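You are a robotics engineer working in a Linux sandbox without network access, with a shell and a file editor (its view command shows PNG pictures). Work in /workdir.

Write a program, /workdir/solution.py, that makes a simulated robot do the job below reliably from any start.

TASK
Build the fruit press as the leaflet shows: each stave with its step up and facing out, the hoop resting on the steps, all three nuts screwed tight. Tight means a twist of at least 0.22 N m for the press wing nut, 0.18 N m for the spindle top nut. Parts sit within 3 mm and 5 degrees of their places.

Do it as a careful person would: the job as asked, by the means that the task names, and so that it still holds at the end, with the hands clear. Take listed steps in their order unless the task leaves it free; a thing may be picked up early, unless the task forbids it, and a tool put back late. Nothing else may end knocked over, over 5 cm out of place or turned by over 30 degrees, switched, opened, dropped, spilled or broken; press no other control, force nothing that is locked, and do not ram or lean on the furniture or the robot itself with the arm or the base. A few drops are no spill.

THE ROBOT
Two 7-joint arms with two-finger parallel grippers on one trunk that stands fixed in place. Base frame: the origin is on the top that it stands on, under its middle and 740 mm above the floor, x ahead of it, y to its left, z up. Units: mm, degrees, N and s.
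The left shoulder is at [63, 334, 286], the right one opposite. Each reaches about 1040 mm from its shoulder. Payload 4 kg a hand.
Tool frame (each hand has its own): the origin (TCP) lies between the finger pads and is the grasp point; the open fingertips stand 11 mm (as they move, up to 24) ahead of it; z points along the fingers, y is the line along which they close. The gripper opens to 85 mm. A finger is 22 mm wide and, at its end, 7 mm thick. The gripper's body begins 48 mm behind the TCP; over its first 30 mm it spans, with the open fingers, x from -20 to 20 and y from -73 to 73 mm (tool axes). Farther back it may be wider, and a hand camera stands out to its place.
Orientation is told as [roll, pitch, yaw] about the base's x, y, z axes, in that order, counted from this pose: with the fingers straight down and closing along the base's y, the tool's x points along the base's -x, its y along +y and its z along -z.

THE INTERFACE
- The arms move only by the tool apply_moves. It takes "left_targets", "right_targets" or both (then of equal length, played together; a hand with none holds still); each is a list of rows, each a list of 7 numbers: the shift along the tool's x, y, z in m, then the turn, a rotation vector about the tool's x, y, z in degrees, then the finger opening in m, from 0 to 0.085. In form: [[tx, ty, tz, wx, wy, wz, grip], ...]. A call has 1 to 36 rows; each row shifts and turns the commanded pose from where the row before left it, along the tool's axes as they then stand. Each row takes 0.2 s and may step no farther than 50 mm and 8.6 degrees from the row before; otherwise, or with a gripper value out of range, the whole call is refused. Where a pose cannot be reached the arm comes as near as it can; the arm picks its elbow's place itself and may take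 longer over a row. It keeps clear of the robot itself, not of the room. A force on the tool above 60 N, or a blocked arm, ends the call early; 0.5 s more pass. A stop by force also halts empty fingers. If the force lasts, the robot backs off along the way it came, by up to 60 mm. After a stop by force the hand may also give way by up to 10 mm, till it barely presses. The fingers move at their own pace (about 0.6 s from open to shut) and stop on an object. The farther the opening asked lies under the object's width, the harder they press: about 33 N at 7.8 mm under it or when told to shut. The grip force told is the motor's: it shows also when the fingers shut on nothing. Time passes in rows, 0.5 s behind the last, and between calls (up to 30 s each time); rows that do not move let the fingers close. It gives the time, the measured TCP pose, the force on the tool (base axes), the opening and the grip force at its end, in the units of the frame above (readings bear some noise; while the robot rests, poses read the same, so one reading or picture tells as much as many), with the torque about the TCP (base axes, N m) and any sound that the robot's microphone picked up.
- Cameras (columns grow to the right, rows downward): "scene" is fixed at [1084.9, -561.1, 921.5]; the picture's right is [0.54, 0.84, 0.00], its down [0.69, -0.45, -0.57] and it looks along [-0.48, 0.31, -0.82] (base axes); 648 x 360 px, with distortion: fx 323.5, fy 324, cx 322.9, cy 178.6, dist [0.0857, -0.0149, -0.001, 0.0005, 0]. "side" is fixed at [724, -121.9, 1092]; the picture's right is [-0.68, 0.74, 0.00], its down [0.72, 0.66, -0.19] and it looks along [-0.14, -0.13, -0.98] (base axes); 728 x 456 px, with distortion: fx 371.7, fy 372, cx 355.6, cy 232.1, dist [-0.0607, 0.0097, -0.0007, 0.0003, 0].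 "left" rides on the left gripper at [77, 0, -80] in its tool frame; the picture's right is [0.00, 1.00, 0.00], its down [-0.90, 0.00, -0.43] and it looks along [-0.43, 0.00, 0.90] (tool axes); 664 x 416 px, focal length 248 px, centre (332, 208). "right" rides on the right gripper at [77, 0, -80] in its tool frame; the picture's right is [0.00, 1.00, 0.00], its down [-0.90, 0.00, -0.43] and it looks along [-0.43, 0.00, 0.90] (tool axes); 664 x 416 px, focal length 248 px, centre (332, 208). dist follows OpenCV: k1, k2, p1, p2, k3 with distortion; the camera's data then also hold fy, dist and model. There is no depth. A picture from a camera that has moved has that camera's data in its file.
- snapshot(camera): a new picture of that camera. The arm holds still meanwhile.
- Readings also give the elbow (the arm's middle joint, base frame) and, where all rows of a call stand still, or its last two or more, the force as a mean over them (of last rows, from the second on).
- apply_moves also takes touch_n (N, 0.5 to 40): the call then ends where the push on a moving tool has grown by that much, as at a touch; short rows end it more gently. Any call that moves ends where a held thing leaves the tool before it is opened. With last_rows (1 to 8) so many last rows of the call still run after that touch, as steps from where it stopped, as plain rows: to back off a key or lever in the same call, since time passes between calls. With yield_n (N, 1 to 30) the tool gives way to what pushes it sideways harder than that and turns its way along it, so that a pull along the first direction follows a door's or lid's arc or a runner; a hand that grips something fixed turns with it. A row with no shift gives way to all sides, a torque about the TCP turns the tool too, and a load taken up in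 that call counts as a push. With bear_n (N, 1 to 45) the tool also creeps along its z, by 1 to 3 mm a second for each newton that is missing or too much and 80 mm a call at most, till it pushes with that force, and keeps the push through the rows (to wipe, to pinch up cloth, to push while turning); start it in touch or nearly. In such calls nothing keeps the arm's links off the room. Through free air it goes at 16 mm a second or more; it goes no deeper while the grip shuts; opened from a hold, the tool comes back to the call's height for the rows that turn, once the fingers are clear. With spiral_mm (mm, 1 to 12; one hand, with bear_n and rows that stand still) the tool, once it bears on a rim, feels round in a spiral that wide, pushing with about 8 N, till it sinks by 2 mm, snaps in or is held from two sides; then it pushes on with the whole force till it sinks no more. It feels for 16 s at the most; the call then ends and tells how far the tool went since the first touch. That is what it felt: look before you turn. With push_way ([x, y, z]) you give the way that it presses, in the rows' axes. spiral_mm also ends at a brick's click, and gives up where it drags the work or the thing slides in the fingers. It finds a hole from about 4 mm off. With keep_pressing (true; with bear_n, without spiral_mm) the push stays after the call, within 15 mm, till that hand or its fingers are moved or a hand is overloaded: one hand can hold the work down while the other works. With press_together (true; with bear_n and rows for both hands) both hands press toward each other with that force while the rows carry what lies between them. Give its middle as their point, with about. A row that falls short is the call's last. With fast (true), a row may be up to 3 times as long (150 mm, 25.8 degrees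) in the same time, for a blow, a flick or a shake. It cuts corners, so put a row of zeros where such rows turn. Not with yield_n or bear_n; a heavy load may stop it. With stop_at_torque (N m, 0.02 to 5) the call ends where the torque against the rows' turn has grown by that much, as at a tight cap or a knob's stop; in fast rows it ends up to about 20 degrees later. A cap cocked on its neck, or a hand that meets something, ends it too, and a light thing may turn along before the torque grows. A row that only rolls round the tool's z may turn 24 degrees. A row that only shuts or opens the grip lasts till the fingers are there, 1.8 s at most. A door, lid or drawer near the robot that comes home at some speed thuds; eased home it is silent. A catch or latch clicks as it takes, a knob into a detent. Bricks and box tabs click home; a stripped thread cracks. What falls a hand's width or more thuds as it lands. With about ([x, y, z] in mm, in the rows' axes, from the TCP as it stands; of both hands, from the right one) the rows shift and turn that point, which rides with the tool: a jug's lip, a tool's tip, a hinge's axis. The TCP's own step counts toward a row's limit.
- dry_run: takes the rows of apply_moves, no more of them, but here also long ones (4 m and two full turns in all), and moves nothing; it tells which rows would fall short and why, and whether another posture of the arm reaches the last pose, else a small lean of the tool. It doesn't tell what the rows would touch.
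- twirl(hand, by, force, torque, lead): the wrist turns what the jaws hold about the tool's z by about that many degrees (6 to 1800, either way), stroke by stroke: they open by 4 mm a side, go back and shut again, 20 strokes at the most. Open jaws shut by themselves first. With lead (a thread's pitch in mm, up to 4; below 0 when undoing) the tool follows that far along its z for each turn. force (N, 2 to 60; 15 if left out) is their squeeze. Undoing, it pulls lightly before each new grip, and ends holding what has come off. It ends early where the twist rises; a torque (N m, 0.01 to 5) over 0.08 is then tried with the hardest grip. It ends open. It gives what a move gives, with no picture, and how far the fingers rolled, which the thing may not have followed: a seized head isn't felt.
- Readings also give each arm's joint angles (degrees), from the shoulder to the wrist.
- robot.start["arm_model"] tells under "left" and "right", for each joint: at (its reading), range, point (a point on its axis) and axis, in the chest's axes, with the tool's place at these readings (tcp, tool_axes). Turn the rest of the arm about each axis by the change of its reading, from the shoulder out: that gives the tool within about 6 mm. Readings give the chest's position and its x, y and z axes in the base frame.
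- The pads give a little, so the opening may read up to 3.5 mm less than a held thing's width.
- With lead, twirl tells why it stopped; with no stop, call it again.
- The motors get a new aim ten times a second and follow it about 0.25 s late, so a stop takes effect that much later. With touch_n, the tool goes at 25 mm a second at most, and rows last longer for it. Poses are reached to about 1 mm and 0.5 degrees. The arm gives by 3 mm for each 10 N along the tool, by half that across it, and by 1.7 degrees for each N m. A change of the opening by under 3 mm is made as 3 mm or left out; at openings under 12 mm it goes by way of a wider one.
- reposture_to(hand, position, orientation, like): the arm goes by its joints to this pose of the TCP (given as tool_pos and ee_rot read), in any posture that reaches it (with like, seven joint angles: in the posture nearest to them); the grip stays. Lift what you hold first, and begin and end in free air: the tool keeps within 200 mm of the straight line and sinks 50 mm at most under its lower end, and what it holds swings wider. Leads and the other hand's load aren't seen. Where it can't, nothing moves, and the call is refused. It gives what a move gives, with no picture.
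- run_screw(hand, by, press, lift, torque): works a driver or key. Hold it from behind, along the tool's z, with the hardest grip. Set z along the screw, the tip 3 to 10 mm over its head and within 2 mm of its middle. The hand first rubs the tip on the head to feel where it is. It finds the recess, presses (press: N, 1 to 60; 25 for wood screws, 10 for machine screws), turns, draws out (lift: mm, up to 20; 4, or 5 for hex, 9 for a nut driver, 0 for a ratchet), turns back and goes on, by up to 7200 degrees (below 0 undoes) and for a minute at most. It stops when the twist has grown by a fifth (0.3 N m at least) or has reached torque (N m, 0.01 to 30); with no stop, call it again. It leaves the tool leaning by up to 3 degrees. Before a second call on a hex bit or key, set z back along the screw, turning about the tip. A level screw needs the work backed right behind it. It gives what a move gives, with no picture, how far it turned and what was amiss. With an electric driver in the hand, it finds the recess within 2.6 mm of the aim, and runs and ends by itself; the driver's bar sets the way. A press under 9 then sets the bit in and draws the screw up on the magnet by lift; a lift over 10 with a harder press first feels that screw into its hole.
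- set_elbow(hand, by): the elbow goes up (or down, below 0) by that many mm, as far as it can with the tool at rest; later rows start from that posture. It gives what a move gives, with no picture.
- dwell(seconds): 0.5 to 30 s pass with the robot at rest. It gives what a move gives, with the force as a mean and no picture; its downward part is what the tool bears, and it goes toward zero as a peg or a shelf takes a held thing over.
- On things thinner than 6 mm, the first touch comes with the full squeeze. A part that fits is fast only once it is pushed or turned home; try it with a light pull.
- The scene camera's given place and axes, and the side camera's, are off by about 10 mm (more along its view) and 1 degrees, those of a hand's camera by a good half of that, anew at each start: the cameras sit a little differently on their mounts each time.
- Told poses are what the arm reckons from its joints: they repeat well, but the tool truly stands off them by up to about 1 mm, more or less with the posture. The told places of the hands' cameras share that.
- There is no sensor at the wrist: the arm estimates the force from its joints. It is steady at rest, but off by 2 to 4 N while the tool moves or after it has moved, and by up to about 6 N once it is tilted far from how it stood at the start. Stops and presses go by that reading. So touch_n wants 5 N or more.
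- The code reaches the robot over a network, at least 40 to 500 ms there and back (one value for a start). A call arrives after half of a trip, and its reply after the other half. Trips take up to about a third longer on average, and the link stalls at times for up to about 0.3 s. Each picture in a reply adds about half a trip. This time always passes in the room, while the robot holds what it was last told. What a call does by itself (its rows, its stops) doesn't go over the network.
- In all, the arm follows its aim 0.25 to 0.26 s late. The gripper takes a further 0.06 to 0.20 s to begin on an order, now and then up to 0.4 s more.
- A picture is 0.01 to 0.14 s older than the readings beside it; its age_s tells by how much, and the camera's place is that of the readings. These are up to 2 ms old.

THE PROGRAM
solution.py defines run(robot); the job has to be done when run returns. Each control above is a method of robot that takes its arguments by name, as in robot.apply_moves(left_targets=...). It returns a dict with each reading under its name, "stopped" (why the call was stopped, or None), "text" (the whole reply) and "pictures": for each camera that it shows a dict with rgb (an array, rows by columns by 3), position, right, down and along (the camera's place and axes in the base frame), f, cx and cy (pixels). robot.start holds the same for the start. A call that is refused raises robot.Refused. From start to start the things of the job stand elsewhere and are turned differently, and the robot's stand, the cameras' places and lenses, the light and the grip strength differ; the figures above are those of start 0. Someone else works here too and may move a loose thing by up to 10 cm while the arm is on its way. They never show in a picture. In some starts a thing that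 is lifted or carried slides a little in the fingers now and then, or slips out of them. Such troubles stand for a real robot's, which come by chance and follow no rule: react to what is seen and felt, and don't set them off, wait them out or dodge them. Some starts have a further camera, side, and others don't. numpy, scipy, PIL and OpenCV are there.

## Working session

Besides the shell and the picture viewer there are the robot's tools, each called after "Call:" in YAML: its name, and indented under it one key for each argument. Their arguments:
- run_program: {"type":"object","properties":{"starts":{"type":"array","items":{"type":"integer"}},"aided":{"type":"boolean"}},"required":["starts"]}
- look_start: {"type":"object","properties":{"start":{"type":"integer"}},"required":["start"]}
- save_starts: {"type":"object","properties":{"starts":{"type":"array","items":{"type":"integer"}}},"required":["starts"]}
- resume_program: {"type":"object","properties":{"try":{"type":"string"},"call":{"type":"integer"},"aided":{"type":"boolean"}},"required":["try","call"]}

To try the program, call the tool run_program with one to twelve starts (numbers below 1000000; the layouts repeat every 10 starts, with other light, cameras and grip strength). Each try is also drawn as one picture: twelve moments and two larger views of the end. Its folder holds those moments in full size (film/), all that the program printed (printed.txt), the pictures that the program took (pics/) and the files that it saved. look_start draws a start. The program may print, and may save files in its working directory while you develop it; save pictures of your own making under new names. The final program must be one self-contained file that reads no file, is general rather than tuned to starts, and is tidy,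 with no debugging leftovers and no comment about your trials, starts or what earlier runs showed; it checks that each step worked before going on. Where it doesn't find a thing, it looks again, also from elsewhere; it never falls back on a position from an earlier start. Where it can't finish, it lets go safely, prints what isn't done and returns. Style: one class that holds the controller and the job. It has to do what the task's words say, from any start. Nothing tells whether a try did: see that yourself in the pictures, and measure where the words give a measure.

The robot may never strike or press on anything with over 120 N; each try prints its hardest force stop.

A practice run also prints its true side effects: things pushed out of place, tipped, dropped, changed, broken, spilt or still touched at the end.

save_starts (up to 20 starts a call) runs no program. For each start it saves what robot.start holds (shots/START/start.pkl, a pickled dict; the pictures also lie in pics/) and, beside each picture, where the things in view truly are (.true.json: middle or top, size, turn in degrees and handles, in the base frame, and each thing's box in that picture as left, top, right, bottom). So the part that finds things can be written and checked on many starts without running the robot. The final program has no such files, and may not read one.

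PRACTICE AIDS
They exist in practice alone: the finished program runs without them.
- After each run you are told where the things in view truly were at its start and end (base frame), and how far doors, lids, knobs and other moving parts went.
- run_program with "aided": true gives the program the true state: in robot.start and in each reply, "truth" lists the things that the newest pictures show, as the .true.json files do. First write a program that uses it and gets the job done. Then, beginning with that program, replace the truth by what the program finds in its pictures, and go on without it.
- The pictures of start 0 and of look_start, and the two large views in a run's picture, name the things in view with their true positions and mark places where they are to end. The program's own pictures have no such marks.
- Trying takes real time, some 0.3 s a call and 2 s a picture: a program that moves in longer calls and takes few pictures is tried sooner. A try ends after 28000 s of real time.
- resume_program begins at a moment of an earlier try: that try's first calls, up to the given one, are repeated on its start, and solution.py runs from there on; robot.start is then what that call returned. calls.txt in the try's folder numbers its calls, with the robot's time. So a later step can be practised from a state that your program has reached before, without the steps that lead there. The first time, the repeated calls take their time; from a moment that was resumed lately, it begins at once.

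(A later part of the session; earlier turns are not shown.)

```bash
cd /workdir; cat > lg.sh <<'E'
#!/bin/bash
# lg.sh RUN START [sed range | word after ==== ] [width]
f=/workdir/runs/$(printf %03d $1)_start$2/log.txt; r="${3:-1,\$}"
if [[ "$r" =~ ^[a-z] ]]; then r="$(grep -n "==== $r" $f | head -1 | cut -d: -f1),\$"; fi
sed -n "${r}p" $f | sed -e 's/stopped in row \([0-9]*\).*got/touch row \1/' -e "s/{'[a-z]*_targets': //" -e 's/  */ /g' -e 's/\[ /[/g' -e 's/ \]/]/g' | cut -c1-${4:-200}
E
./lg.sh 20 31 wing 190 | grep -v "advance.screw 2[0-9] \|advance.screw 1[0-9] \|peek\.\|travel.set_f\|overview\|snap \| match " | head -150
```

```text
==== wing nut: call 359, t829.6, real 932 s, cpu 121 s, 198 MB
 examine wing nut 0.60 n316 by [0.4, -0.9, 0.2] [0.4, -2.2, 0.3]
EXAMINED wing nut True [350.3, -391.2, 9.0] rpy [-89.2, -21.1, 30.9]
PLAN wing nut right final False score -22.6 w11 grip [-11.7, 24.8, 5.5] rpy [-90.0, 0.0, 40.0] tilt 19->40 to [362.9, -260.0, 26.3] rpy [90.0, 0.0, 89.9] 30.4s
#366 t878.3 r fetch.travel 26 at [349.6 -385. 91.1] [-0.7 -18.7 -148.8] F [0.2 -0.8 0.1] Tz 0.18 gap 21.1 0.0 J [-17 32 -22 118 25 53 9]
 refit wing nut 0.67 n124 by [0.9, 0.9, -0.0] [-0.6, 1.2, -0.1]
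#368 t882.1 r fetch.grasp 4 10 at [350.3 -383.9 36.1] [-0.9 -20.1 -148.9] F [-0.9 -0.2 0.8] Tz 0.2 gap 21.1 0.0 J [-14 40 -18 118 29 46 4]
#369 t883.6 r squeeze.set_fingers 1 at [350.5 -383.9 36.2] [-0.9 -20.1 -149.] F [-0.1 -0.4 1.1] Tz 0.16 gap 11.3 38.5 J [-14 40 -18 118 29 46 4]
#370 t884.9 r advance.fetch 2 at [350.6 -383.5 66.4] [-0.9 -20. -149.] F [0.2 -1.3 -0.2] Tz 0.16 gap 11.3 38.8 J [-15 36 -20 117 26 50 7]
 check_hold wing nut 0.36 n63 by [-0.5, -0.1, 0.4] [0.5, -0.4, 0.4]
 slid? 0.52 in tool [4.2, -0.1, -5.6] [-0.0, -3.9, -0.0]
#372 t889.8 r set_down.travel 16 at [368.9 -263.4 79.7] [-0.2 -35.9 89.8] F [-0.1 -1.7 1.1] Tz 0.04 gap 11.3 38.8 J [-37 37 -22 128 -40 35 -36]
 check_hold wing nut 0.52 n63 by [0.4, -0.4, -0.2] [-0.7, -0.4, 0.3]
 refit rack 0.57 n405 by [0.2, -0.0, 0.0] [0.0, 0.0, -0.2]
#374 t892.9 r advance.set_down 2 6 at [368.1 -262.8 54.] [0.7 -36.5 89.] F [0.6 -0.1 2.7] Tz 0.23 gap 11.3 38.8 J [-38 42 -23 128 -40 30 -34] 
 >> ["touch row 2"]
#375 t894.4 r let_go.set_fingers 1 at [368.1 -262.9 54.1] [0.7 -36.6 88.9] F [0.6 -0.1 2.6] Tz 0.24 gap 21.1 0.0 J [-38 42 -23 128 -40 30 -34]
#376 t895.7 r let_go.rise 2 at [367.6 -263.1 94.4] [0.7 -36.4 88.9] F [-0.1 -0.2 2.3] Tz 0.03 gap 21.1 0.0 J [-37 35 -22 128 -38 38 -39]
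 examine wing nut 0.29 n268 by [-1.3, 1.1, -0.7] [-2.0, 3.3, -2.8]
EXAMINED wing nut True [362.6, -255.3, 27.7] rpy [90.4, -22.3, 89.4]
PLAN wing nut right final False score -9.9 w42 grip [0.0, 17.4, 26.1] rpy [0.0, 70.0, 90.0] tilt 30->70 to [439.3, 35.0, 0.0] rpy [0.0, 0.0, 60.0] 7.2s
#383 t922.6 r fetch.travel 12 at [388.7 -261.9 98.7] [-23.7 -18.8 -172.7] F [1.7 -1. 0.2] Tz 0.09 gap 56.6 0.0 J [-25 41 -28 106 -4 57 5]
 refit wing nut 0.58 n154 by [0.0, 0.3, 0.0] [-0.1, 0.1, -0.2]
#385 t926.3 r fetch.grasp 4 10 at [388.9 -261.6 44.] [-23.7 -18.8 -173.1] F [0.2 0. 0.6] Tz 0.13 gap 56.6 0.1 J [-24 47 -26 108 -2 50 6]
#386 t927.8 r squeeze.set_fingers 1 at [388.9 -261.7 44.1] [-23.8 -18.8 -173.1] F [0.4 0.2 1.1] Tz 0.12 gap 42.1 35.8 J [-24 47 -26 108 -2 50 6]
#387 t929.1 r advance.fetch 2 at [388.4 -261.9 73.6] [-23.7 -18.8 -173.1] F [-0.1 0. 0.4] Tz 0.2 gap 42.1 35.6 J [-24 44 -27 107 -4 54 6]
 check_hold wing nut 0.65 n136 by [-0.2, 0.0, 0.2] [-0.3, 0.2, -0.1]
#389 t935.3 r set_down.travel 19 at [425.5 43.7 56.9] [-0.4 70.6 149.6] F [-3.9 -1.3 3.] Tz 0.28 gap 42.1 35.9 J [95 72 30 86 42 62 -140]
 check_hold wing nut 0.66 n134 by [-0.5, -0.6, 0.0] [-0.1, 0.7, -0.6]
 refit rack 0.64 n127 by [-0.2, -0.2, 0.0] [0.0, 0.0, 0.2]
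#391 t938.8 r advance.set_down 2 6 at [424.5 43.8 26.3] [-0.8 70.9 149.9] F [-4.5 -1.6 4.5] Tz 0.49 gap 42.1 36.2 J [95 76 30 85 42 60 -143] 
 >> ["touch row 2"]
#392 t940.1 r let_go.set_fingers 1 at [424.5 43.8 26.2] [-0.8 70.9 149.9] F [-4.6 -1.6 4.] Tz 0.49 gap 56.6 0.0 J [95 76 30 85 42 60 -143]
#393 t941.4 r let_go.rise 2 at [424.2 44.1 66.7] [-0.7 70.8 150.] F [-3.4 -1.4 3.9] Tz 0.24 gap 56.6 0.1 J [96 71 31 87 42 61 -140]
 examine wing nut 0.61 n308 by [1.0, -0.2, 0.5] [-0.7, -0.9, -0.2]
EXAMINED wing nut True [439.2, 35.2, 0.0] rpy [-0.0, 0.0, 60.0]
PLAN wing nut right final True score 4.7 w42 grip [0.0, 0.0, 28.9] rpy [0.0, 0.0, -90.0] tilt 0->0 to [477.4, -169.8, 186.0] rpy [0.0, 0.0, 3.3] 4.1s
#400 t972.2 r travel.swing_to at [439.1 35. 179.9] [0. 0.1 -30.1] F [-0.4 -0.5 0.9] Tz 0.07 gap 56.6 0.0 J [41 36 -4 80 2 64 104]
#401 t973.8 r fetch.travel 3 at [439.4 35.4 83.8] [-0.1 0.1 -30.1] F [0.2 0.4 1.] Tz 0.05 gap 56.6 0.1 J [42 43 -3 87 2 50 104]
 refit wing nut 0.71 n166 by [-0.4, 0.3, -0.0] [0.0, -0.2, -0.6]
#403 t977.5 r fetch.grasp 4 10 at [438.5 35. 29.2] [0. -0.3 -30.6] F [0.4 0.6 1.6] Tz 0.13 gap 56.6 0.1 J [42 48 -3 89 3 43 103]
#404 t979.0 r squeeze.set_fingers 1 at [438.5 35. 29.2] [0. -0.4 -30.6] F [0.5 0.7 2.3] Tz 0.13 gap 41.7 34.7 J [42 48 -3 89 3 43 103]
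#405 t980.3 r advance.fetch 2 at [439.3 35.5 59.4] [0. -0.4 -30.6] F [-0.5 0. 0.5] Tz -0.03 gap 41.7 34.3 J [43 45 -2 88 2 47 104]
 check_hold wing nut 0.70 n128 by [-0.6, 0.5, -0.1] [0.4, 0.4, -0.0]
#407 t984.7 r fit_in.travel 13 at [477.3 -170.8 260.5] [0. -1. -66.6] F [-0.2 -1.6 1.] Tz -0.02 gap 41.7 34.7 J [26 21 7 89 -2 70 94]
 check_hold wing nut 0.75 n127 by [0.1, -0.5, -0.0] [-0.4, -0.1, 0.3]
 refit base 0.57 n634 by [-0.7, 0.3, 0.0] [0.0, 0.0, -0.3]
 align wing nut 0.58 n194 by [-0.2, 0.4, 0.0] [0.0, 0.0, 0.0]
#409 t987.0 r advance.fit_in 2 at [476.5 -168.8 240.7] [0. -0.4 -67.4] F [-0.9 -1.6 0.9] Tz 0.16 gap 41.7 34.2 J [27 22 9 92 -3 67 94]
 check_hold wing nut 0.72 n127 by [0.1, -0.4, -0.0] [-0.1, -0.2, 0.2]
 refit base 0.56 n611 by [0.4, -0.5, 0.0] [0.0, 0.0, -0.0]
 align wing nut 0.58 n184 by [-0.1, 0.3, 0.0] [0.0, 0.0, 0.1]
#411 t989.1 r land.land 1 at [477.1 -168.8 235.6] [0. -0.4 -67.4] F [-0.5 -0.5 1.7] Tz 0.05 gap 41.7 34.5 J [27 22 8 92 -3 66 95]
#412 t991.2 r land.land 6 6 at [476.6 -168.6 222.5] [-0.1 -0.4 -67.4] F [-1.1 -1. 2.5] Tz 0.1 gap 41.7 34.6 J [27 23 8 94 -3 64 94] 
 >> ["touch row 6"]
LANDED wing nut True calls 2 [-0.2, 0.3, 7.1] [-0.0, -0.2, 0.0]
 >> ['stopped in row 8 (right hand): the torque grew by the amount asked; the commanded pose is now the measured one']
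#436 t1123.2 r screw.set_fingers 1 at [476.6 -168.9 215.3] [-0.3 -0.1 -125.6] F [-0.7 -1.1 1.] Tz 0.07 gap 56.6 0.0 J [-22 55 -89 92 55 88 -16]
#437 t1131.5 r advance.screw 90 30 1.25 0.35 at [476.6 -169. 215.] [-0.1 -0.2 144.2] F [-1. -1.3 1.8] Tz 0.17 gap 61.2 0.2 J [-13 34 -54 93 28 68 -83] 
 >> ['fingers rolled: 90.0', 'strokes: 2']
#438 t1149.2 r advance.screw 360 30 1.25 0.35 at [476.8 -169.2 211.5] [0.1 -0.2 161.9] F [0.2 0.2 0.4] Tz 0.18 gap 16.8 38.8 J [-12 34 -52 93 28 68 -65] 
 >> ['fingers rolled: 40.0', 'strokes: 1', 'stopped: the grip shut on nothing']
#439 t1150.7 r screw.set_fingers 1 at [476.8 -169.2 211.5] [0.1 -0.2 162.] F [-0.3 0.3 0.6] Tz 0.08 gap 55.8 0.1 J [-12 34 -52 93 28 68 -65]
#440 t1152.0 r screw.rise 2 at [475.8 -169. 257.7] [0. -0.2 162.] F [-0.1 0.8 0.1] Tz 0.12 gap 55.8 0.1 J [-13 31 -54 88 25 74 -62]
 examine wing nut 0.35 n301 by [-0.4, -1.2, 0.3] [-4.8, 1.3, 5.3]
EXAMINED wing nut True [476.3, -169.2, 185.4] rpy [0.0, -0.0, 9.8]
 off seat wing nut [0.5 -0.6 0.]
#447 t1177.1 r travel.swing_to at [476.6 -169.4 259.8] [-0.2 0.1 -80.4] F [-0.9 -1. 1.1] Tz 0.11 gap 56.6 0.1 J [6 23 -22 88 9 71 71]
#448 t1178.2 r take_up_turning.travel 1 at [476.8 -169.2 243.7] [-0.2 0.1 -80.4] F [-2.1 -0.1 1.] Tz 0.22 gap 56.6 0.1 J [6 24 -22 90 9 68 70]
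#449 t1180.5 r take_up_turning.grasp 3 10 at [476.9 -169.5 213.8] [-0.3 0.1 -80.4] F [-0.3 -0.5 1.1] Tz 0.17 gap 56.6 0.2 J [6 26 -21 94 10 63 69]
#450 t1182.0 r squeeze.set_fingers 1 at [476.6 -169.6 214.3] [-0.2 0.1 -79.9] F [-1.5 0. 1.8] Tz 0.12 gap 41.7 34.5 J [6 26 -22 94 10 63 70]
 >> ['stopped in row 2 (right hand): the torque grew by the amount asked; the commanded pose is now the measured one']
#452 t1184.6 r screw.set_fingers 1 at [476.3 -168.5 213.9] [0.1 -0.3 -83.7] F [0. -0.6 1.3] Tz 0.09 gap 56.2 0.1 J [7 25 -20 94 10 63 66]
#453 t1201.9 r advance.screw 90 30 1.25 0.35 at [476.8 -168.4 211.4] [0.2 -0.3 -113.5] F [0.1 0.6 0.7] Tz 0.0 gap 16.4 38.7 J [12 25 -14 94 7 62 39] 
 >> ['fingers rolled: 22.0', 'strokes: 1', 'stopped: the grip shut on nothing']
#454 t1203.4 r screw.set_fingers 1 at [476.8 -168.4 211.3] [0.2 -0.3 -113.5] F [-0.1 0.8 0.7] Tz 0.01 gap 56.6 0.0 J [12 25 -14 94 7 62 39]
#455 t1204.7 r screw.rise 2 at [476.4 -168.7 256.6] [0.3 -0.3 -113.5] F [-1.8 -0.7 1.1] Tz 0.02 gap 56.6 0.0 J [12 22 -14 89 6 69 40]
 examine wing nut 0.30 n293 by [0.1, 0.3, -0.5] [-1.3, -0.7, 0.1]
EXAMINED wing nut True [476.8, -168.4, 185.2] rpy [0.0, -0.0, 42.2]
 off seat wing nut [0.6 -0.8 0.]
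#462 t1230.4 r take_up_turning.travel 14 at [476.6 -168.8 243.5] [0. -0.1 -47.7] F [-0.3 0.1 -0.5] Tz 0.06 gap 56.6 0.0 J [4 24 -25 90 11 68 101]
#463 t1232.7 r take_up_turning.grasp 3 10 at [476.5 -169.3 214.3] [0.1 -0.1 -47.8] F [-0.3 -0.9 1.3] Tz 0.18 gap 56.6 0.1 J [4 26 -25 94 12 63 100]
#464 t1234.2 r squeeze.set_fingers 1 at [476.5 -169.3 214.4] [0. -0.1 -47.8] F [-0.5 -1. 1.7] Tz 0.16 gap 41.7 34.9 J [4 26 -25 94 12 63 100]
 >> ['stopped in row 6 (right hand): the torque grew by the amount asked; the commanded pose is now the measured one']
#466 t1237.6 r screw.set_fingers 1 at [476.5 -169.4 214.2] [0. -0.1 -82.7] F [0.2 -0.5 0.3] Tz 0.17 gap 56.2 0.2 J [9 25 -17 94 8 63 69]
#467 t1255.0 r advance.screw 90 30 1.25 0.35 at [476.5 -169. 211.1] [0.2 -0.1 -85.5] F [-0.3 -1.7 1.7] Tz 0.09 gap 16.4 38.6 J [10 25 -17 94 8 62 66] 
 >> ['fingers rolled: 31.0', 'strokes: 1', 'stopped: the grip shut on nothing']
#468 t1257.0 r screw.set_fingers 1 at [476.5 -169. 211.] [0.1 -0.1 -85.5] F [-0.6 -1.6 1.8] Tz 0.09 gap 56.2 0.0 J [10 25 -17 94 8 62 66]
#469 t1258.3 r screw.rise 2 at [475.7 -169.1 257.2] [0.2 0. -85.5] F [-0.9 -0.4 -0.3] Tz 0.0 gap 56.2 0.0 J [9 22 -17 89 7 69 67]
 examine wing nut 0.27 n290 by [-0.7, 0.1, -0.1] [-3.0, 3.0, 1.5]
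EXAMINED wing nut True [476.4, -168.4, 185.9] rpy [0.0, 0.0, 71.8]
 off seat wing nut [0.6 -0.1 0.]
#476 t1276.2 r take_up_turning.travel 15 at [476.8 -168.7 245.] [0.2 -0.3 -17.9] F [-0.2 -0.7 0.9] Tz 0.24 gap 56.2 0.0 J [-1 25 -33 90 15 68 128]
#477 t1278.5 r take_up_turning.grasp 3 10 at [476.8 -169.2 214.8] [0.1 -0.2 -18.1] F [-1.3 0.5 1.2] Tz 0.06 gap 56.2 0.0 J [-1 27 -32 94 16 64 126]
#478 t1280.0 r squeeze.set_fingers 1 at [476.9 -169.3 215.3] [0.1 -0.2 -18.1] F [-1.2 0.5 1.6] Tz 0.07 gap 41.7 35.4 J [-1 27 -32 94 16 64 126]
 >> ['stopped in row 8 (right hand): the torque grew by the amount asked; the commanded pose is now the measured one']
#480 t1284.4 r screw.set_fingers 1 at [476.6 -169.4 215.] [0. -0.3 -76.2] F [0.7 -1.4 0.7] Tz 0.18 gap 56.6 0.0 J [8 25 -19 94 9 63 74]
#481 t1293.1 r advance.screw 90 30 1.25 0.35 at [476.1 -169.2 215.1] [0.3 0. -166.] F [0.6 -0.4 0.6] Tz 0.19 gap 61.6 0.1 J [20 24 -2 94 1 62 -8] 
 >> ['fingers rolled: 90.0', 'strokes: 2']
#482 t1308.1 r advance.screw 360 30 1.25 0.35 at [476.2 -169.4 215.2] [0. 0. -151.3] F [-0.5 0.3 0.7] Tz -0.12 gap 26.5 0.1 J [17 24 -5 94 2 62 6] 
 >> ['fingers rolled: 37.0', 'strokes: 2', 'stopped: the twist at the wrist rose to the torque asked for']
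#483 t1309.6 r screw.set_fingers 1 at [476.2 -169.4 215.2] [0. 0. -151.3] F [-0.6 0.4 0.7] Tz -0.12 gap 56.6 0.2 J [17 24 -5 94 2 62 6]
#484 t1310.9 r screw.rise 2 at [475.6 -169.6 261.3] [0. 0.2 -151.3] F [-0.9 -0.2 0.6] Tz 0.07 gap 56.6 0.1 J [17 21 -6 89 2 70 6]
 examine wing nut 0.28 n283 by [-0.2, 0.4, -1.0] [2.8, -0.1, -0.0]
 examine wing nut 0.10 n240 by [1.1, 0.7, -0.5] [-0.2, 0.5, 1.7]
EXAMINED wing nut True [385.9, -191.6, 27.5] rpy [170.0, -56.5, -167.4]
EXAMINED wing nut True [385.9, -191.6, 27.5] rpy [170.0, -56.5, -167.4]
Setback with the wing nut: no grip brings it to its place.
 examine wing nut 0.22 n238 by [-0.1, 0.8, -2.5] [1.3, 1.4, 6.0]
 examine wing nut 0.11 n273 by [0.6, -0.2, -1.5] [-0.5, 1.9, 3.0]
EXAMINED wing nut False None
EXAMINED wing nut False None
WORLD 
 base [558.6, -164.6, 0.0] rpy [0.0, 0.0, 3.0] 
 rack [264.4, -225.1, 0.0] rpy [0.0, 0.0, -0.1] 
 mat [842.3, -229.3, 0.0] rpy [0.0, 0.0, 178.0] 
 leaflet [831.4, -33.9, 0.0] rpy [0.0, 0.0, -2.8] 
 ring [558.6, -164.6, 30.0] rpy [0.0, 0.0, 3.0] 
 hoop [558.6, -164.6, 118.0] rpy [0.0, 0.0, 123.0] 
 plunger [558.6, -164.6, 30.0] rpy [0.0, 0.0, -157.0] 
 beam [558.6, -164.6, 170.0] rpy [0.0, 0.0, 3.0] 
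 wing nut [207.1, -233.9, 16.8] rpy [91.3, -18.0, -168.0] 
 wing nut None 
 bar [196.5, -350.6, 8.0] rpy [-0.0, 0.0, 171.3] 
 top nut [974.3, -356.3, 3.0] rpy [0.1, -22.1, 0.2]
 examine wing nut 0.59 n274 by [0.6, -1.3, 0.3] [2.3, 0.1, 0.3]
EXAMINED wing nut True [207.6, -235.2, 16.6] rpy [88.8, -16.6, -167.2]
PLAN wing nut right final False score -23.5 w11 grip [-0.7, 26.8, 5.5] rpy [-90.0, 0.0, 10.0] tilt 27->10 to [362.9, -260.3, 26.3] rpy [90.0, -0.0, 89.9] 35.7s
#520 t1485.2 r travel.swing_to at [214.7 -228.1 180.3] [-1.1 -26.6 -166.9] F [0.3 -1.4 0.4] Tz -0.17 gap 20.7 0.0 J [23 15 0 123 -6 68 -7]
#521 t1486.9 r fetch.travel 3 at [215. -228.7 96.6] [-1.1 -26.7 -167.] F [-0.8 -0.2 -0.1] Tz 0.07 gap 20.7 0.1 J [24 27 1 129 -8 50 -4]
 refit wing nut 0.59 n121 by [0.6, 0.8, 0.0] [0.0, -0.2, 0.3]
#523 t1490.6 r fetch.grasp 4 10 at [215.2 -227.2 42.1] [-1.1 -26.7 -167.] F [-0.3 -1. 0.1] Tz 0.04 gap 20.7 0.1 J [24 36 0 131 -9 39 -2]
#524 t1492.0 r squeeze.set_fingers 1 at [215.4 -227.6 42.1] [-1.4 -26.5 -166.5] F [0.7 -1.1 0.3] Tz -0.02 gap 11.3 39.2 J [23 36 0 131 -9 39 -2]
#525 t1493.2 r advance.fetch 2 at [215.2 -227.9 72.] [-1.4 -26.4 -166.4] F [-0.7 1.2 -1.] Tz 0.07 gap 11.3 37.8 J [24 31 0 130 -8 45 -3]
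 check_hold wing nut 0.68 n59 by [0.3, 0.1, -0.2] [-0.0, -0.1, -0.2]
#527 t1497.7 r set_down.travel 14 at [368.8 -261.2 82.6] [-0.1 -10.2 89.9] F [-1.6 0.4 0.1] Tz 0.13 gap 11.3 39.0 J [20 25 22 131 -38 32 -56]
 check_hold wing nut 0.62 n60 by [-0.3, 0.7, 0.1] [0.8, 0.3, 0.2]
 refit rack 0.56 n398 by [0.3, 0.4, 0.0] [0.0, 0.0, -0.0]
#529 t1501.0 r advance.set_down 2 6 at [368.3 -261.1 52.5] [-0.4 -9.6 90.] F [-0.3 -1.9 1.1] Tz 0.25 gap 11.3 38.8 J [16 29 17 132 -45 26 -49] 
 >> ["touch row 2"]
#530 t1502.3 r let_go.set_fingers 1 at [369.2 -261.2 52.6] [-0.3 -9.6 90.] F [0.2 -0.8 0.2] Tz 0.26 gap 21.4 0.0 J [16 29 17 132 -45 26 -49]
#531 t1503.6 r let_go.rise 2 at [368.9 -261.3 93.3] [-0.4 -9.6 90.] F [0.6 0. 0.7] Tz -0.01 gap 21.4 0.0 J [22 23 24 130 -36 33 -58]
 examine wing nut 0.65 n288 by [1.2, 0.2, -1.0] [2.8, 1.9, -0.3]
EXAMINED wing nut True [364.4, -259.8, 27.1] rpy [91.7, -2.9, 89.7]
PLAN wing nut right final False score -5.2 w42 grip [0.0, 14.2, 23.7] rpy [0.0, 60.0, 90.0] tilt 32->60 to [438.6, 35.4, 0.0] rpy [0.0, 0.0, 30.0] 9.2s
#538 t1528.9 r fetch.travel 6 at [389.2 -260.1 95.7] [-3.5 -31.8 -178.6] F [-1.2 -0.2 0.9] Tz 0.28 gap 56.6 0.0 J [10 43 6 96 -10 74 2]
 refit wing nut 0.51 n158 by [2.4, 0.5, -0.1] [-0.1, -0.2, -1.0]
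#540 t1532.7 r fetch.grasp 4 10 at [390.7 -260.4 40.2] [-3.4 -31.5 -179.6] F [0.5 -1.4 0.2] Tz 0.04 gap 56.6 0.0 J [10 49 6 97 -11 66 2]
#541 t1534.2 r squeeze.set_fingers 1 at [390.8 -260.4 40.6] [-3.4 -31.5 -179.6] F [0.5 -0.9 0.7] Tz 0.06 gap 42.1 35.6 J [10 49 6 97 -11 66 2]
#542 t1535.5 r advance.fetch 2 at [390.9 -260.8 70.5] [-3.3 -31.4 -179.6] F [-0.9 -0.9 -0.1] Tz 0.05 gap 42.1 36.1 J [10 46 6 96 -10 70 1]
```

```bash
cd /workdir; ./lg.sh 20 35 wing 260 | head -48
```

```text
==== wing nut: call 399, t740.5, real 908 s, cpu 118 s, 199 MB
#400 t745.0 r peek.travel 16 at [187.1 -312.6 68.] [22.9 18.2 67.4] F [-1.4 -2.6 0.8] Tz -0.18 gap 30.4 0.1 J [40 35 40 139 -22 44 -96]
#401 t746.4 r travel.set_fingers 1 at [187.4 -312.4 68.2] [22.9 18.1 67.5] F [-1.4 -2.5 0.5] Tz -0.17 gap 84.7 0.2 J [40 35 40 139 -22 44 -96]
#402 snap v105
#403 t748.9 r peek.travel 6 at [180.8 -364.5 76.] [36.1 -15.6 43.3] F [1.8 -1.8 -0.1] Tz 0.1 gap 84.7 0.1 J [-23 39 34 137 -32 56 -44]
#404 snap v106
 examine wing nut 0.62 n313 by [-0.4, 0.3, -0.6] [-1.9, -2.0, 0.4]
 match wing nut near [147, -342, 17] 27t 0.62 n312 [136.6, -339.9, 16.5] rpy [90.8, -15.1, 80.4] 0.5s
 match wing nut near [147, -342, 17] 954t 0.62 n313 [136.6, -339.8, 16.4] rpy [90.6, -15.5, 80.3] 5.0s
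EXAMINED wing nut True [136.6, -339.8, 16.6] rpy [90.6, -15.5, 80.3]
PLAN wing nut right final False score -27.7 w11 grip [-12.7, 26.0, 5.5] rpy [-90.0, 0.0, 40.0] tilt 55->40 to [315.7, -257.8, 26.3] rpy [90.0, 0.0, 89.1] 37.4s
#405 t780.6 r travel.set_fingers 1 at [180.9 -364.6 76.] [36.1 -15.4 43.1] F [1.7 -2.4 -0.3] Tz 0.09 gap 20.9 0.0 J [-23 39 34 137 -32 56 -44]
#406 t782.5 r fetch.travel 7 at [148.1 -360.6 89.8] [15.5 -49.5 66.2] F [4.1 -2.3 -0.6] Tz 0.24 gap 20.9 0.1 J [-58 44 23 139 -29 58 5] 
 >> ["right hand out of reach, approached as far as the arm can: row 6 (row 6: the arm would meet the robot's body; short by 3.0 mm and 4.0 degrees)"]
Setback with the wing nut: the hand was stopped on its way.
PLAN wing nut right final False score -27.7 w11 grip [-12.7, 26.0, 5.5] rpy [-90.0, 0.0, 40.0] tilt 55->40 to [315.7, -257.8, 26.3] rpy [90.0, 0.0, 89.1] 34.7s
#407 t813.3 r fetch.travel 2 at [148.1 -360.7 89.5] [15.5 -49.6 66.1] F [4.4 -2.5 0.2] Tz 0.36 gap 20.9 0.1 J [-58 44 23 139 -29 58 5] 
 >> ["right hand out of reach, approached as far as the arm can: row 1 (row 1: the arm would meet the robot's body; short by 5.0 mm and 5.0 degrees)"]
Setback with the wing nut: the hand was stopped on its way.
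PLAN wing nut right final False score -27.7 w11 grip [-12.7, 26.0, 5.5] rpy [-90.0, 0.0, 40.0] tilt 55->40 to [315.7, -257.8, 26.3] rpy [90.0, 0.0, 89.1] 32.6s
#408 t844.2 r fetch.travel 2 at [148.1 -360.7 89.5] [15.5 -49.6 66.2] F [4.8 -2.6 0.3] Tz 0.4 gap 20.9 0.0 J [-58 44 23 139 -29 58 5] 
 >> ["right hand out of reach, approached as far as the arm can: row 1 (row 1: the arm would meet the robot's body; short by 5.0 mm and 5.0 degrees)"]
Setback with the wing nut: the hand was stopped on its way.
PLAN wing nut right final False score -27.7 w11 grip [-12.7, 26.0, 5.5] rpy [-90.0, 0.0, 40.0] tilt 55->40 to [315.7, -257.8, 26.3] rpy [90.0, 0.0, 89.1] 37.5s
#409 t875.0 r fetch.travel 2 at [148.1 -360.7 89.5] [15.5 -49.6 66.2] F [4.7 -2.6 0.1] Tz 0.4 gap 20.9 0.1 J [-58 44 23 139 -29 58 5] 
 >> ["right hand out of reach, approached as far as the arm can: row 1 (row 1: the arm would meet the robot's body; short by 5.0 mm and 5.0 degrees)"]
Setback with the wing nut: the hand was stopped on its way.
PLAN wing nut right final False score -27.7 w11 grip [-12.7, 26.0, 5.5] rpy [-90.0, 0.0, 40.0] tilt 55->40 to [315.7, -257.8, 26.3] rpy [90.0, 0.0, 89.1] 34.0s
#410 t905.9 r fetch.travel 2 at [148.1 -360.7 89.5] [15.5 -49.6 66.2] F [4.6 -2.7 0.] Tz 0.38 gap 20.9 0.1 J [-58 44 23 139 -29 58 5] 
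 >> ["right hand out of reach, approached as far as the arm can: row 1 (row 1: the arm would meet the robot's body; short by 5.0 mm and 5.0 degrees)"]
Setback with the wing nut: the hand was stopped on its way.
PLAN wing nut right final False score -27.7 w11 grip [-12.7, 26.0, 5.5] rpy [-90.0, 0.0, 40.0] tilt 55->40 to [315.7, -257.8, 26.3] rpy [90.0, 0.0, 89.1] 31.6s
#411 t936.8 r fetch.travel 2 at [148.1 -360.7 89.5] [15.5 -49.6 66.1] F [4.7 -2.5 -0.1] Tz 0.38 gap 20.9 0.2 J [-58 44 23 139 -29 58 5] 
 >> ["right hand out of reach, approached as far as the arm can: row 1 (row 1: the arm would meet the robot's body; short by 5.0 mm and 5.0 degrees)"]
Setback with the wing nut: the hand was stopped on its way.
PLAN wing nut right final False score -27.7 w11 grip [-12.7, 26.0, 5.5] rpy [-90.0, 0.0, 40.0] tilt 55->40 to [315.7, -257.8, 26.3] rpy [90.0, 0.0, 89.1] 31.1s
#412 t967.6 r fetch.travel 2 at [148.1 -360.7 89.5] [15.5 -49.6 66.1] F [4.7 -2.6 0.1] Tz 0.39 gap 20.9 0.0 J [-58 44 23 139 -29 58 5] 
 >> ["right hand out of reach, approached as far as the arm can: row 1 (row 1: the arm would meet the robot's body; short by 5.0 mm and 5.0 degrees)"]
Setback with the wing nut: the hand was stopped on its way.
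PLAN wing nut right final False score -27.7 w11 grip [-12.7, 26.0, 5.5] rpy [-90.0, 0.0, 40.0] tilt 55->40 to [315.7, -257.8, 26.3] rpy [90.0, 0.0, 89.1] 31.6s
#413 t998.5 r fetch.travel 2 at [148.1 -360.7 89.5] [15.5 -49.6 66.2] F [4.8 -2.7 0.1] Tz 0.41 gap 20.9 0.1 J [-58 44 23 139 -29 58 5] 
 >> ["right hand out of reach, approached as far as the arm can: row 1 (row 1: the arm would meet the robot's body; short by 5.0 mm and 5.0 degrees)"]
Setback with the wing nut: the hand was stopped on its way.
PLAN wing nut right final False score -27.7 w11 grip [-12.7, 26.0, 5.5] rpy [-90.0, 0.0, 40.0] tilt 55->40 to [315.7, -257.8, 26.3] rpy [90.0, 0.0, 89.1] 32.8s
#414 t1029.3 r fetch.travel 2 at [148.1 -360.7 89.5] [15.5 -49.6 66.2] F [4.8 -2.8 0.1] Tz 0.41 gap 20.9 0.0 J [-58 44 23 139 -29 58 5] 
 >> ["right hand out of reach, approached as far as the arm can: row 1 (row 1: the arm would meet the robot's body; short by 5.0 mm and 5.0 degrees)"]
Setback with the wing nut: the hand was stopped on its way.
PLAN wing nut right final False score -27.7 w11 grip [-12.7, 26.0, 5.5] rpy [-90.0, 0.0, 40.0] tilt 55->40 to [315.7, -257.8, 26.3] rpy [90.0, 0.0, 89.1] 33.1s
```

```bash
cd /workdir; ./lg.sh 20 31 wing 190 | grep -v "advance.screw 2[0-9] \|advance.screw 1[0-9] \|peek\.\|travel.set_f\|overview\|snap \| match " | sed -n '150,290p' | grep -v "^ \(base\|rack\|mat\|leaflet\|ring\|hoop\|plunger\|beam\|bar\|top nut\) "; grep -A12 WORLD runs/020_start31/log.txt | head -14; ls runs/020_start31 | head -20
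```

```text
#542 t1535.5 r advance.fetch 2 at [390.9 -260.8 70.5] [-3.3 -31.4 -179.6] F [-0.9 -0.9 -0.1] Tz 0.05 gap 42.1 36.1 J [10 46 6 96 -10 70 1]
 check_hold wing nut 0.57 n136 by [1.2, -0.0, -1.1] [-0.4, -0.7, -0.0]
 slid? 0.62 in tool [-3.1, 0.1, 5.2] [-0.5, -2.3, 0.6]
#544 t1541.3 r set_down.travel 20 at [431.3 48.7 52.8] [-0.3 59.2 120.2] F [-4. -1.7 2.4] Tz 0.46 gap 42.1 35.3 J [82 77 36 55 13 87 -125]
 check_hold wing nut 0.64 n137 by [-0.3, 0.1, -0.2] [0.8, 0.5, -0.6]
 slid? 0.70 in tool [-2.8, 0.4, 2.3] [-0.4, -3.3, 0.2]
 refit rack 0.57 n446 by [-0.1, 0.9, 0.0] [0.0, 0.0, 0.1]
#546 t1544.5 r advance.set_down 2 6 at [430.7 49.9 26.3] [-0.1 59.8 120.9] F [-5. -2.5 4.1] Tz 0.65 gap 42.1 35.3 J [82 80 36 54 12 87 -126] 
 >> ["touch row 2"]
#547 t1545.8 r let_go.set_fingers 1 at [430.7 49.9 26.2] [-0.1 59.8 120.9] F [-4.8 -2.3 3.8] Tz 0.66 gap 56.6 0.0 J [82 80 36 54 12 87 -126]
#548 t1547.1 r let_go.rise 2 at [430.2 49.8 66.4] [0. 59.7 121.] F [-3.8 -1.5 2.] Tz 0.59 gap 56.6 0.2 J [83 76 37 56 13 88 -124]
 examine wing nut 0.66 n323 by [0.8, -0.2, 0.4] [0.3, 0.3, -0.9]
EXAMINED wing nut True [438.8, 36.5, 0.0] rpy [0.0, 0.0, 29.3]
PLAN wing nut right final True score 4.7 w42 grip [0.0, 0.0, 28.9] rpy [0.0, 0.0, -90.0] tilt 0->0 to [476.8, -168.9, 186.0] rpy [0.0, 0.0, 3.0] 3.3s
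#555 t1568.9 r fetch.travel 22 at [438.9 36.3 83.3] [0. 0. -60.5] F [-0.6 -0.3 0.7] Tz 0.12 gap 56.6 0.1 J [27 47 -29 86 26 54 55]
 refit wing nut 0.70 n166 by [-0.8, 0.6, -0.0] [-0.1, 0.0, -0.2]
#557 t1572.6 r fetch.grasp 4 10 at [437.8 37.5 28.7] [0. 0. -60.7] F [-0.2 -0.3 0.4] Tz 0.11 gap 56.6 0.1 J [29 52 -27 88 28 47 53]
#558 t1574.2 r squeeze.set_fingers 1 at [438.1 37.4 29.2] [0. 0. -60.7] F [-0.1 -0.4 0.7] Tz 0.12 gap 41.7 34.6 J [29 51 -27 88 28 47 53]
#559 t1575.5 r advance.fetch 2 at [437.2 36.9 58.8] [0. 0. -60.7] F [-1.3 -1.2 -0.6] Tz 0.12 gap 41.7 34.6 J [28 49 -28 88 27 51 54]
 check_hold wing nut 0.74 n129 by [0.3, 0.2, -0.0] [0.3, -0.3, 0.0]
#561 t1579.8 r fit_in.travel 13 at [477.2 -169.2 260.3] [-0.7 -0.1 -67.] F [0. -0.5 0.8] Tz 0.05 gap 41.7 34.2 J [-1 25 -33 87 14 72 79]
 check_hold wing nut 0.77 n128 by [-0.3, 0.3, -0.1] [0.1, 0.1, 0.1]
 refit base 0.55 n633 by [-0.0, -0.1, 0.0] [0.0, 0.0, -0.1]
 align wing nut 0.56 n195 by [-0.3, 0.2, 0.0] [0.0, 0.0, 0.0]
#563 t1582.1 r advance.fit_in 2 at [478. -168.7 240.8] [0. 0. -67.] F [-0.2 -0.3 0.7] Tz 0.05 gap 41.7 34.7 J [-1 26 -32 90 15 68 78]
 check_hold wing nut 0.70 n128 by [-0.6, -0.5, -0.0] [-0.1, 0.4, -0.4]
 refit base 0.56 n607 by [0.5, -0.3, 0.0] [0.0, 0.0, 0.2]
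 align wing nut 0.57 n182 by [-0.1, -0.2, 0.0] [0.0, 0.0, 0.0]
#565 t1584.2 r land.land 1 at [477.4 -168.9 235.4] [-0.1 0. -66.5] F [-1.7 0.1 0.6] Tz 0.21 gap 41.7 35.0 J [-1 26 -32 91 15 67 79]
#566 t1585.7 r land.land 6 6 at [478.7 -169.1 233.5] [-0.1 0. -66.5] F [-1.2 -0.8 0.4] Tz 0.27 gap 41.7 35.0 J [-1 26 -32 91 15 67 79] 
 >> ["touch row 3"]
#567 t1590.7 r land.land 20 at [477.1 -169.6 233.1] [-0.2 0. -66.5] F [-2.5 -1.8 3.2] Tz 0.23 gap 41.7 34.7 J [-1 26 -32 91 15 67 79]
#568 t1592.1 r land.land 5 6 at [476.7 -169.3 232.2] [-0.1 0. -66.5] F [-0.1 -0.6 0.8] Tz 0.19 gap 41.7 34.8 J [-1 26 -32 91 15 67 79] 
 >> ["touch row 3"]
#569 t1597.0 r land.land 20 at [476.9 -170.7 232.4] [-0.3 -0.1 -66.6] F [-5. -2.5 4.5] Tz 0.05 gap 41.7 34.7 J [-1 26 -32 91 15 67 79]
#570 t1598.5 r land.land 4 6 at [477.4 -170. 230.5] [-0.2 -0.2 -66.6] F [-1.4 -0.6 -0.2] Tz 0.23 gap 41.3 31.3 J [-1 26 -32 91 15 67 78] 
 >> ["touch row 3"]
#571 t1603.4 r land.land 20 at [477.1 -171. 229.8] [-0.2 -0.1 -66.7] F [-3.1 -2.2 0.9] Tz 0.1 gap 40.2 36.1 J [-1 26 -32 92 15 66 79]
#572 t1604.8 r land.land 4 6 at [477.1 -170.5 229.4] [-0.2 -0.2 -66.8] F [-1.5 -2.5 1.8] Tz 0.12 gap 40.2 35.5 J [-1 26 -32 92 15 66 78] 
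 >> ["touch row 2"]
LANDED wing nut False calls 8 [-0.1, -1.3, 14.0] [-0.1, 0.2, -0.2]
#573 t1606.3 r advance.fit_in 3 at [477.7 -169. 260.5] [-0.1 -0.2 -66.7] F [-1.8 -0.6 1.4] Tz 0.1 gap 39.8 35.3 J [-1 25 -33 88 14 72 79]
#574 t1607.4 r fit_in.travel 1 at [477.9 -169.1 260.8] [-0.1 -0.2 -66.7] F [-1.9 -0.7 1.1] Tz 0.08 gap 39.8 34.8 J [-1 25 -33 88 14 72 80]
 check_hold wing nut 0.22 n122 by [0.0, -0.6, 0.0] [-0.5, -0.2, -0.1]
 refit base 0.54 n640 by [-0.1, 0.1, 0.0] [0.0, 0.0, -0.1]
 align wing nut 0.56 n194 by [-0.4, 0.3, 0.0] [0.0, 0.0, 0.0]
#576 t1609.7 r advance.fit_in 2 at [477.8 -168.8 241.1] [-0.1 -0.2 -66.7] F [0.2 -0.2 1.] Tz 0.21 gap 39.8 34.6 J [-1 26 -32 90 15 68 79]
 check_hold wing nut 0.24 n124 by [0.4, -1.1, 0.1] [-1.0, -0.4, -0.0]
 refit base 0.55 n607 by [0.4, -0.4, 0.0] [0.0, 0.0, 0.1]
 align wing nut 0.58 n182 by [-0.1, -0.2, 0.0] [0.0, 0.0, 0.0]
#578 t1611.8 r land.land 1 at [477.2 -169.7 236.1] [-0.2 -0.2 -66.7] F [-0.2 -0.5 -0.8] Tz 0.18 gap 39.8 35.1 J [-1 26 -32 91 15 68 79]
#579 t1613.6 r land.land 6 6 at [477.5 -169.7 229.3] [-0.2 -0.1 -66.7] F [-1.1 -0.3 1.5] Tz 0.08 gap 39.8 34.7 J [-1 26 -32 92 15 66 78] 
 >> ["touch row 4"]
#580 t1618.5 r land.land 20 at [477.2 -170.3 228.4] [-0.3 -0.2 -66.8] F [-2.5 -2.9 4.] Tz 0.11 gap 39.8 33.2 J [-1 27 -32 92 15 66 78]
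#581 t1620.0 r land.land 4 6 at [477.3 -170.4 228.4] [-0.2 -0.2 -66.8] F [-1.6 -2. 1.7] Tz 0.11 gap 39.4 33.4 J [-1 26 -32 92 15 66 78] 
 >> ["touch row 3"]
LANDED wing nut True calls 4 [0.2, -1.0, 13.0] [-0.1, 0.2, -0.2]
 >> ['stopped in row 7 (right hand): the held thing left the tool; the commanded pose is now the measured one']
#583 t1623.8 r screw.set_fingers 1 at [478.2 -170.8 231.1] [-0.1 -0.3 -114.] F [-0.1 -1. -0.7] Tz 0.1 gap 56.6 0.0 J [6 25 -21 92 9 66 37] 
 >> ['heard: thud, thud, thud']
#584 t1626.8 r advance.screw 90 30 1.25 0.35 at [478.2 -170.8 231.1] [-0.1 -0.3 -114.] F [-1. -0.6 -0.7] Tz 0.16 gap 0.0 30.6 J [6 25 -21 92 9 66 37] 
 >> ['fingers rolled: 0.0', 'strokes: 0', 'stopped: the jaws are shut, and hold nothing']
#585 t1628.5 r screw.set_fingers 1 at [478.5 -171. 231.2] [0. -0.3 -113.9] F [-0.9 -1.7 0.] Tz 0.03 gap 55.8 0.1 J [6 24 -21 92 9 66 37]
#586 t1629.8 r screw.rise 2 at [477.9 -171. 277.] [0. -0.2 -113.9] F [-0.6 0.6 -0.4] Tz -0.08 gap 55.8 0.0 J [6 22 -21 86 8 73 38]
 examine wing nut 0.31 n287 by [-0.0, 1.3, -0.6] [0.1, 1.0, 2.1]
EXAMINED wing nut True [477.1, -169.1, 186.0] rpy [-5.9, -0.3, 15.2]
 off seat wing nut [1.6 -0.1 5.9]
#593 t1651.4 r take_up_turning.travel 11 at [476.8 -169.2 245.5] [0.2 0. -74.3] F [-0.7 -1.6 -0.4] Tz 0.16 gap 56.6 0.1 J [2 24 -28 90 12 68 73]
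#594 t1653.7 r take_up_turning.grasp 3 10 at [476.9 -170. 215.1] [0.2 0. -74.4] F [0.4 -0.7 0.6] Tz 0.15 gap 56.6 0.1 J [2 26 -28 94 13 63 72]
#595 t1655.0 r squeeze.set_fingers 1 at [476.9 -170.1 215.4] [0.2 0. -74.5] F [-0.4 -1.1 1.3] Tz 0.22 gap 42.1 33.1 J [2 26 -28 94 13 63 72]
 >> ['stopped in row 2 (right hand): the torque grew by the amount asked; the commanded pose is now the measured one']
#597 t1657.5 r screw.set_fingers 1 at [476.8 -169.9 215.1] [0.3 0. -77.] F [0. 0.2 0.6] Tz 0.24 gap 56.6 0.0 J [2 26 -27 94 13 63 70]
#598 t1670.2 r advance.screw 90 30 1.25 0.35 at [476.6 -169.3 215.2] [0.2 0. -87.3] F [-0.2 -1.6 0.8] Tz 0.16 gap 61.6 0.1 J [4 26 -24 94 12 63 61] 
 >> ['fingers rolled: 1.0', 'strokes: 2', 'stopped: the twist at the wrist rose to the torque asked for']
#599 t1671.5 r screw.set_fingers 1 at [476.6 -169.3 215.1] [0.2 0. -87.3] F [-0.2 -1.4 0.7] Tz 0.15 gap 56.6 0.1 J [4 26 -24 94 12 63 61]
#600 t1672.8 r screw.rise 2 at [476.8 -169.6 260.1] [0.3 0. -87.3] F [-0.9 0.4 -0.3] Tz 0.01 gap 56.6 0.0 J [4 23 -25 89 10 70 62]
 examine wing nut 0.58 n307 by [0.3, 1.1, -0.1] [-0.1, -1.1, 8.5]
EXAMINED wing nut True [476.8, -168.6, 185.9] rpy [-0.0, -0.0, 11.2]
 off seat wing nut [1.1 -0.1 0.]
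==== wing nut: call 605, t1680.0, real 2375 s, cpu 402 s, 263 MB
WORLD 
 wing nut [476.6, -169.7, 186.0] rpy [0.0, 0.0, 11.2] 
 wing nut None 
#626 t1743.7 r travel.swing_to at [251.3 89.3 384.] [-0.1 25.4 -30.1] F [1. -1.2 -0.5] Tz 0.13 gap 85.0 0.1 J [48 21 -1 71 -25 92 101]
WORLD 
 wing nut [476.6, -169.7, 186.0] rpy [0.0, 0.0, 11.2] 
 wing nut None 
 examine wing nut 0.14 n318 by [0.3, 0.3, 0.4] [4.7, -1.2, -4.4]
EXAMINED wing nut False None
Setback with the wing nut: it is nowhere to be seen.
#656 t1825.1 r travel.swing_to at [355.2 24.7 384.4] [-0.1 25.4 -45.1] F [-0.3 -1.1 0.] Tz 0.15 gap 85.0 0.1 J [32 22 -3 71 -24 92 100]
WORLD 
 wing nut [476.6, -169.7, 186.0] rpy [0.0, 0.0, 11.2] 
 wing nut None 
#670 t1864.8 r travel.swing_to at [251.2 89.1 385.] [-0.1 25.5 -29.9] F [-0.4 0.5 -0.2] Tz 0.15 gap 85.0 0.0 J [49 22 0 71 -25 93 101]
WORLD 
 wing nut [476.6, -169.7, 186.0] rpy [0.0, 0.0, 11.2] 
 wing nut None 
 examine wing nut 0.14 n311 by [-0.6, -1.5, 0.6] [2.3, 2.7, 1.6]
EXAMINED wing nut False None
Setback with the wing nut: it is nowhere to be seen.
WORLD 
   base [558.1, -164.6, 0.0] rpy [0.0, 0.0, 2.7] 
   rack [264.5, -223.9, 0.0] rpy [0.0, 0.0, -0.1] 
   mat [842.3, -229.3, 0.0] rpy [0.0, 0.0, 178.0] 
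   leaflet [831.4, -33.9, 0.0] rpy [0.0, 0.0, -2.8] 
   ring [834.1, -155.4, 8.0] rpy [0.0, 0.0, -2.0] 
   hoop [787.9, -333.6, 8.0] rpy [0.0, 0.0, 0.1] 
   plunger [928.0, -269.1, 8.0] rpy [-0.0, 0.0, 0.0] 
   beam [264.6, -116.9, 53.6] rpy [0.0, 0.0, -0.1] 
   wing nut [349.7, -390.3, 8.6] rpy [89.1, 18.6, -149.8] 
   wing nut [204.6, -234.8, 16.8] rpy [90.0, 3.8, -167.9] 
   bar [196.5, -350.6, 8.0] rpy [-0.0, 0.0, 171.5] 
   top nut [974.2, -356.4, 3.2] rpy [-0.3, -23.9, 0.0]
--
at1036.pkl
at106.pkl
at1081.pkl
at1125.pkl
at124.pkl
at142.pkl
at162.pkl
at178.pkl
at193.pkl
at210.pkl
at22.pkl
at225.pkl
at244.pkl
at259.pkl
at283.pkl
at304.pkl
at322.pkl
at33.pkl
at343.pkl
at359.pkl
```

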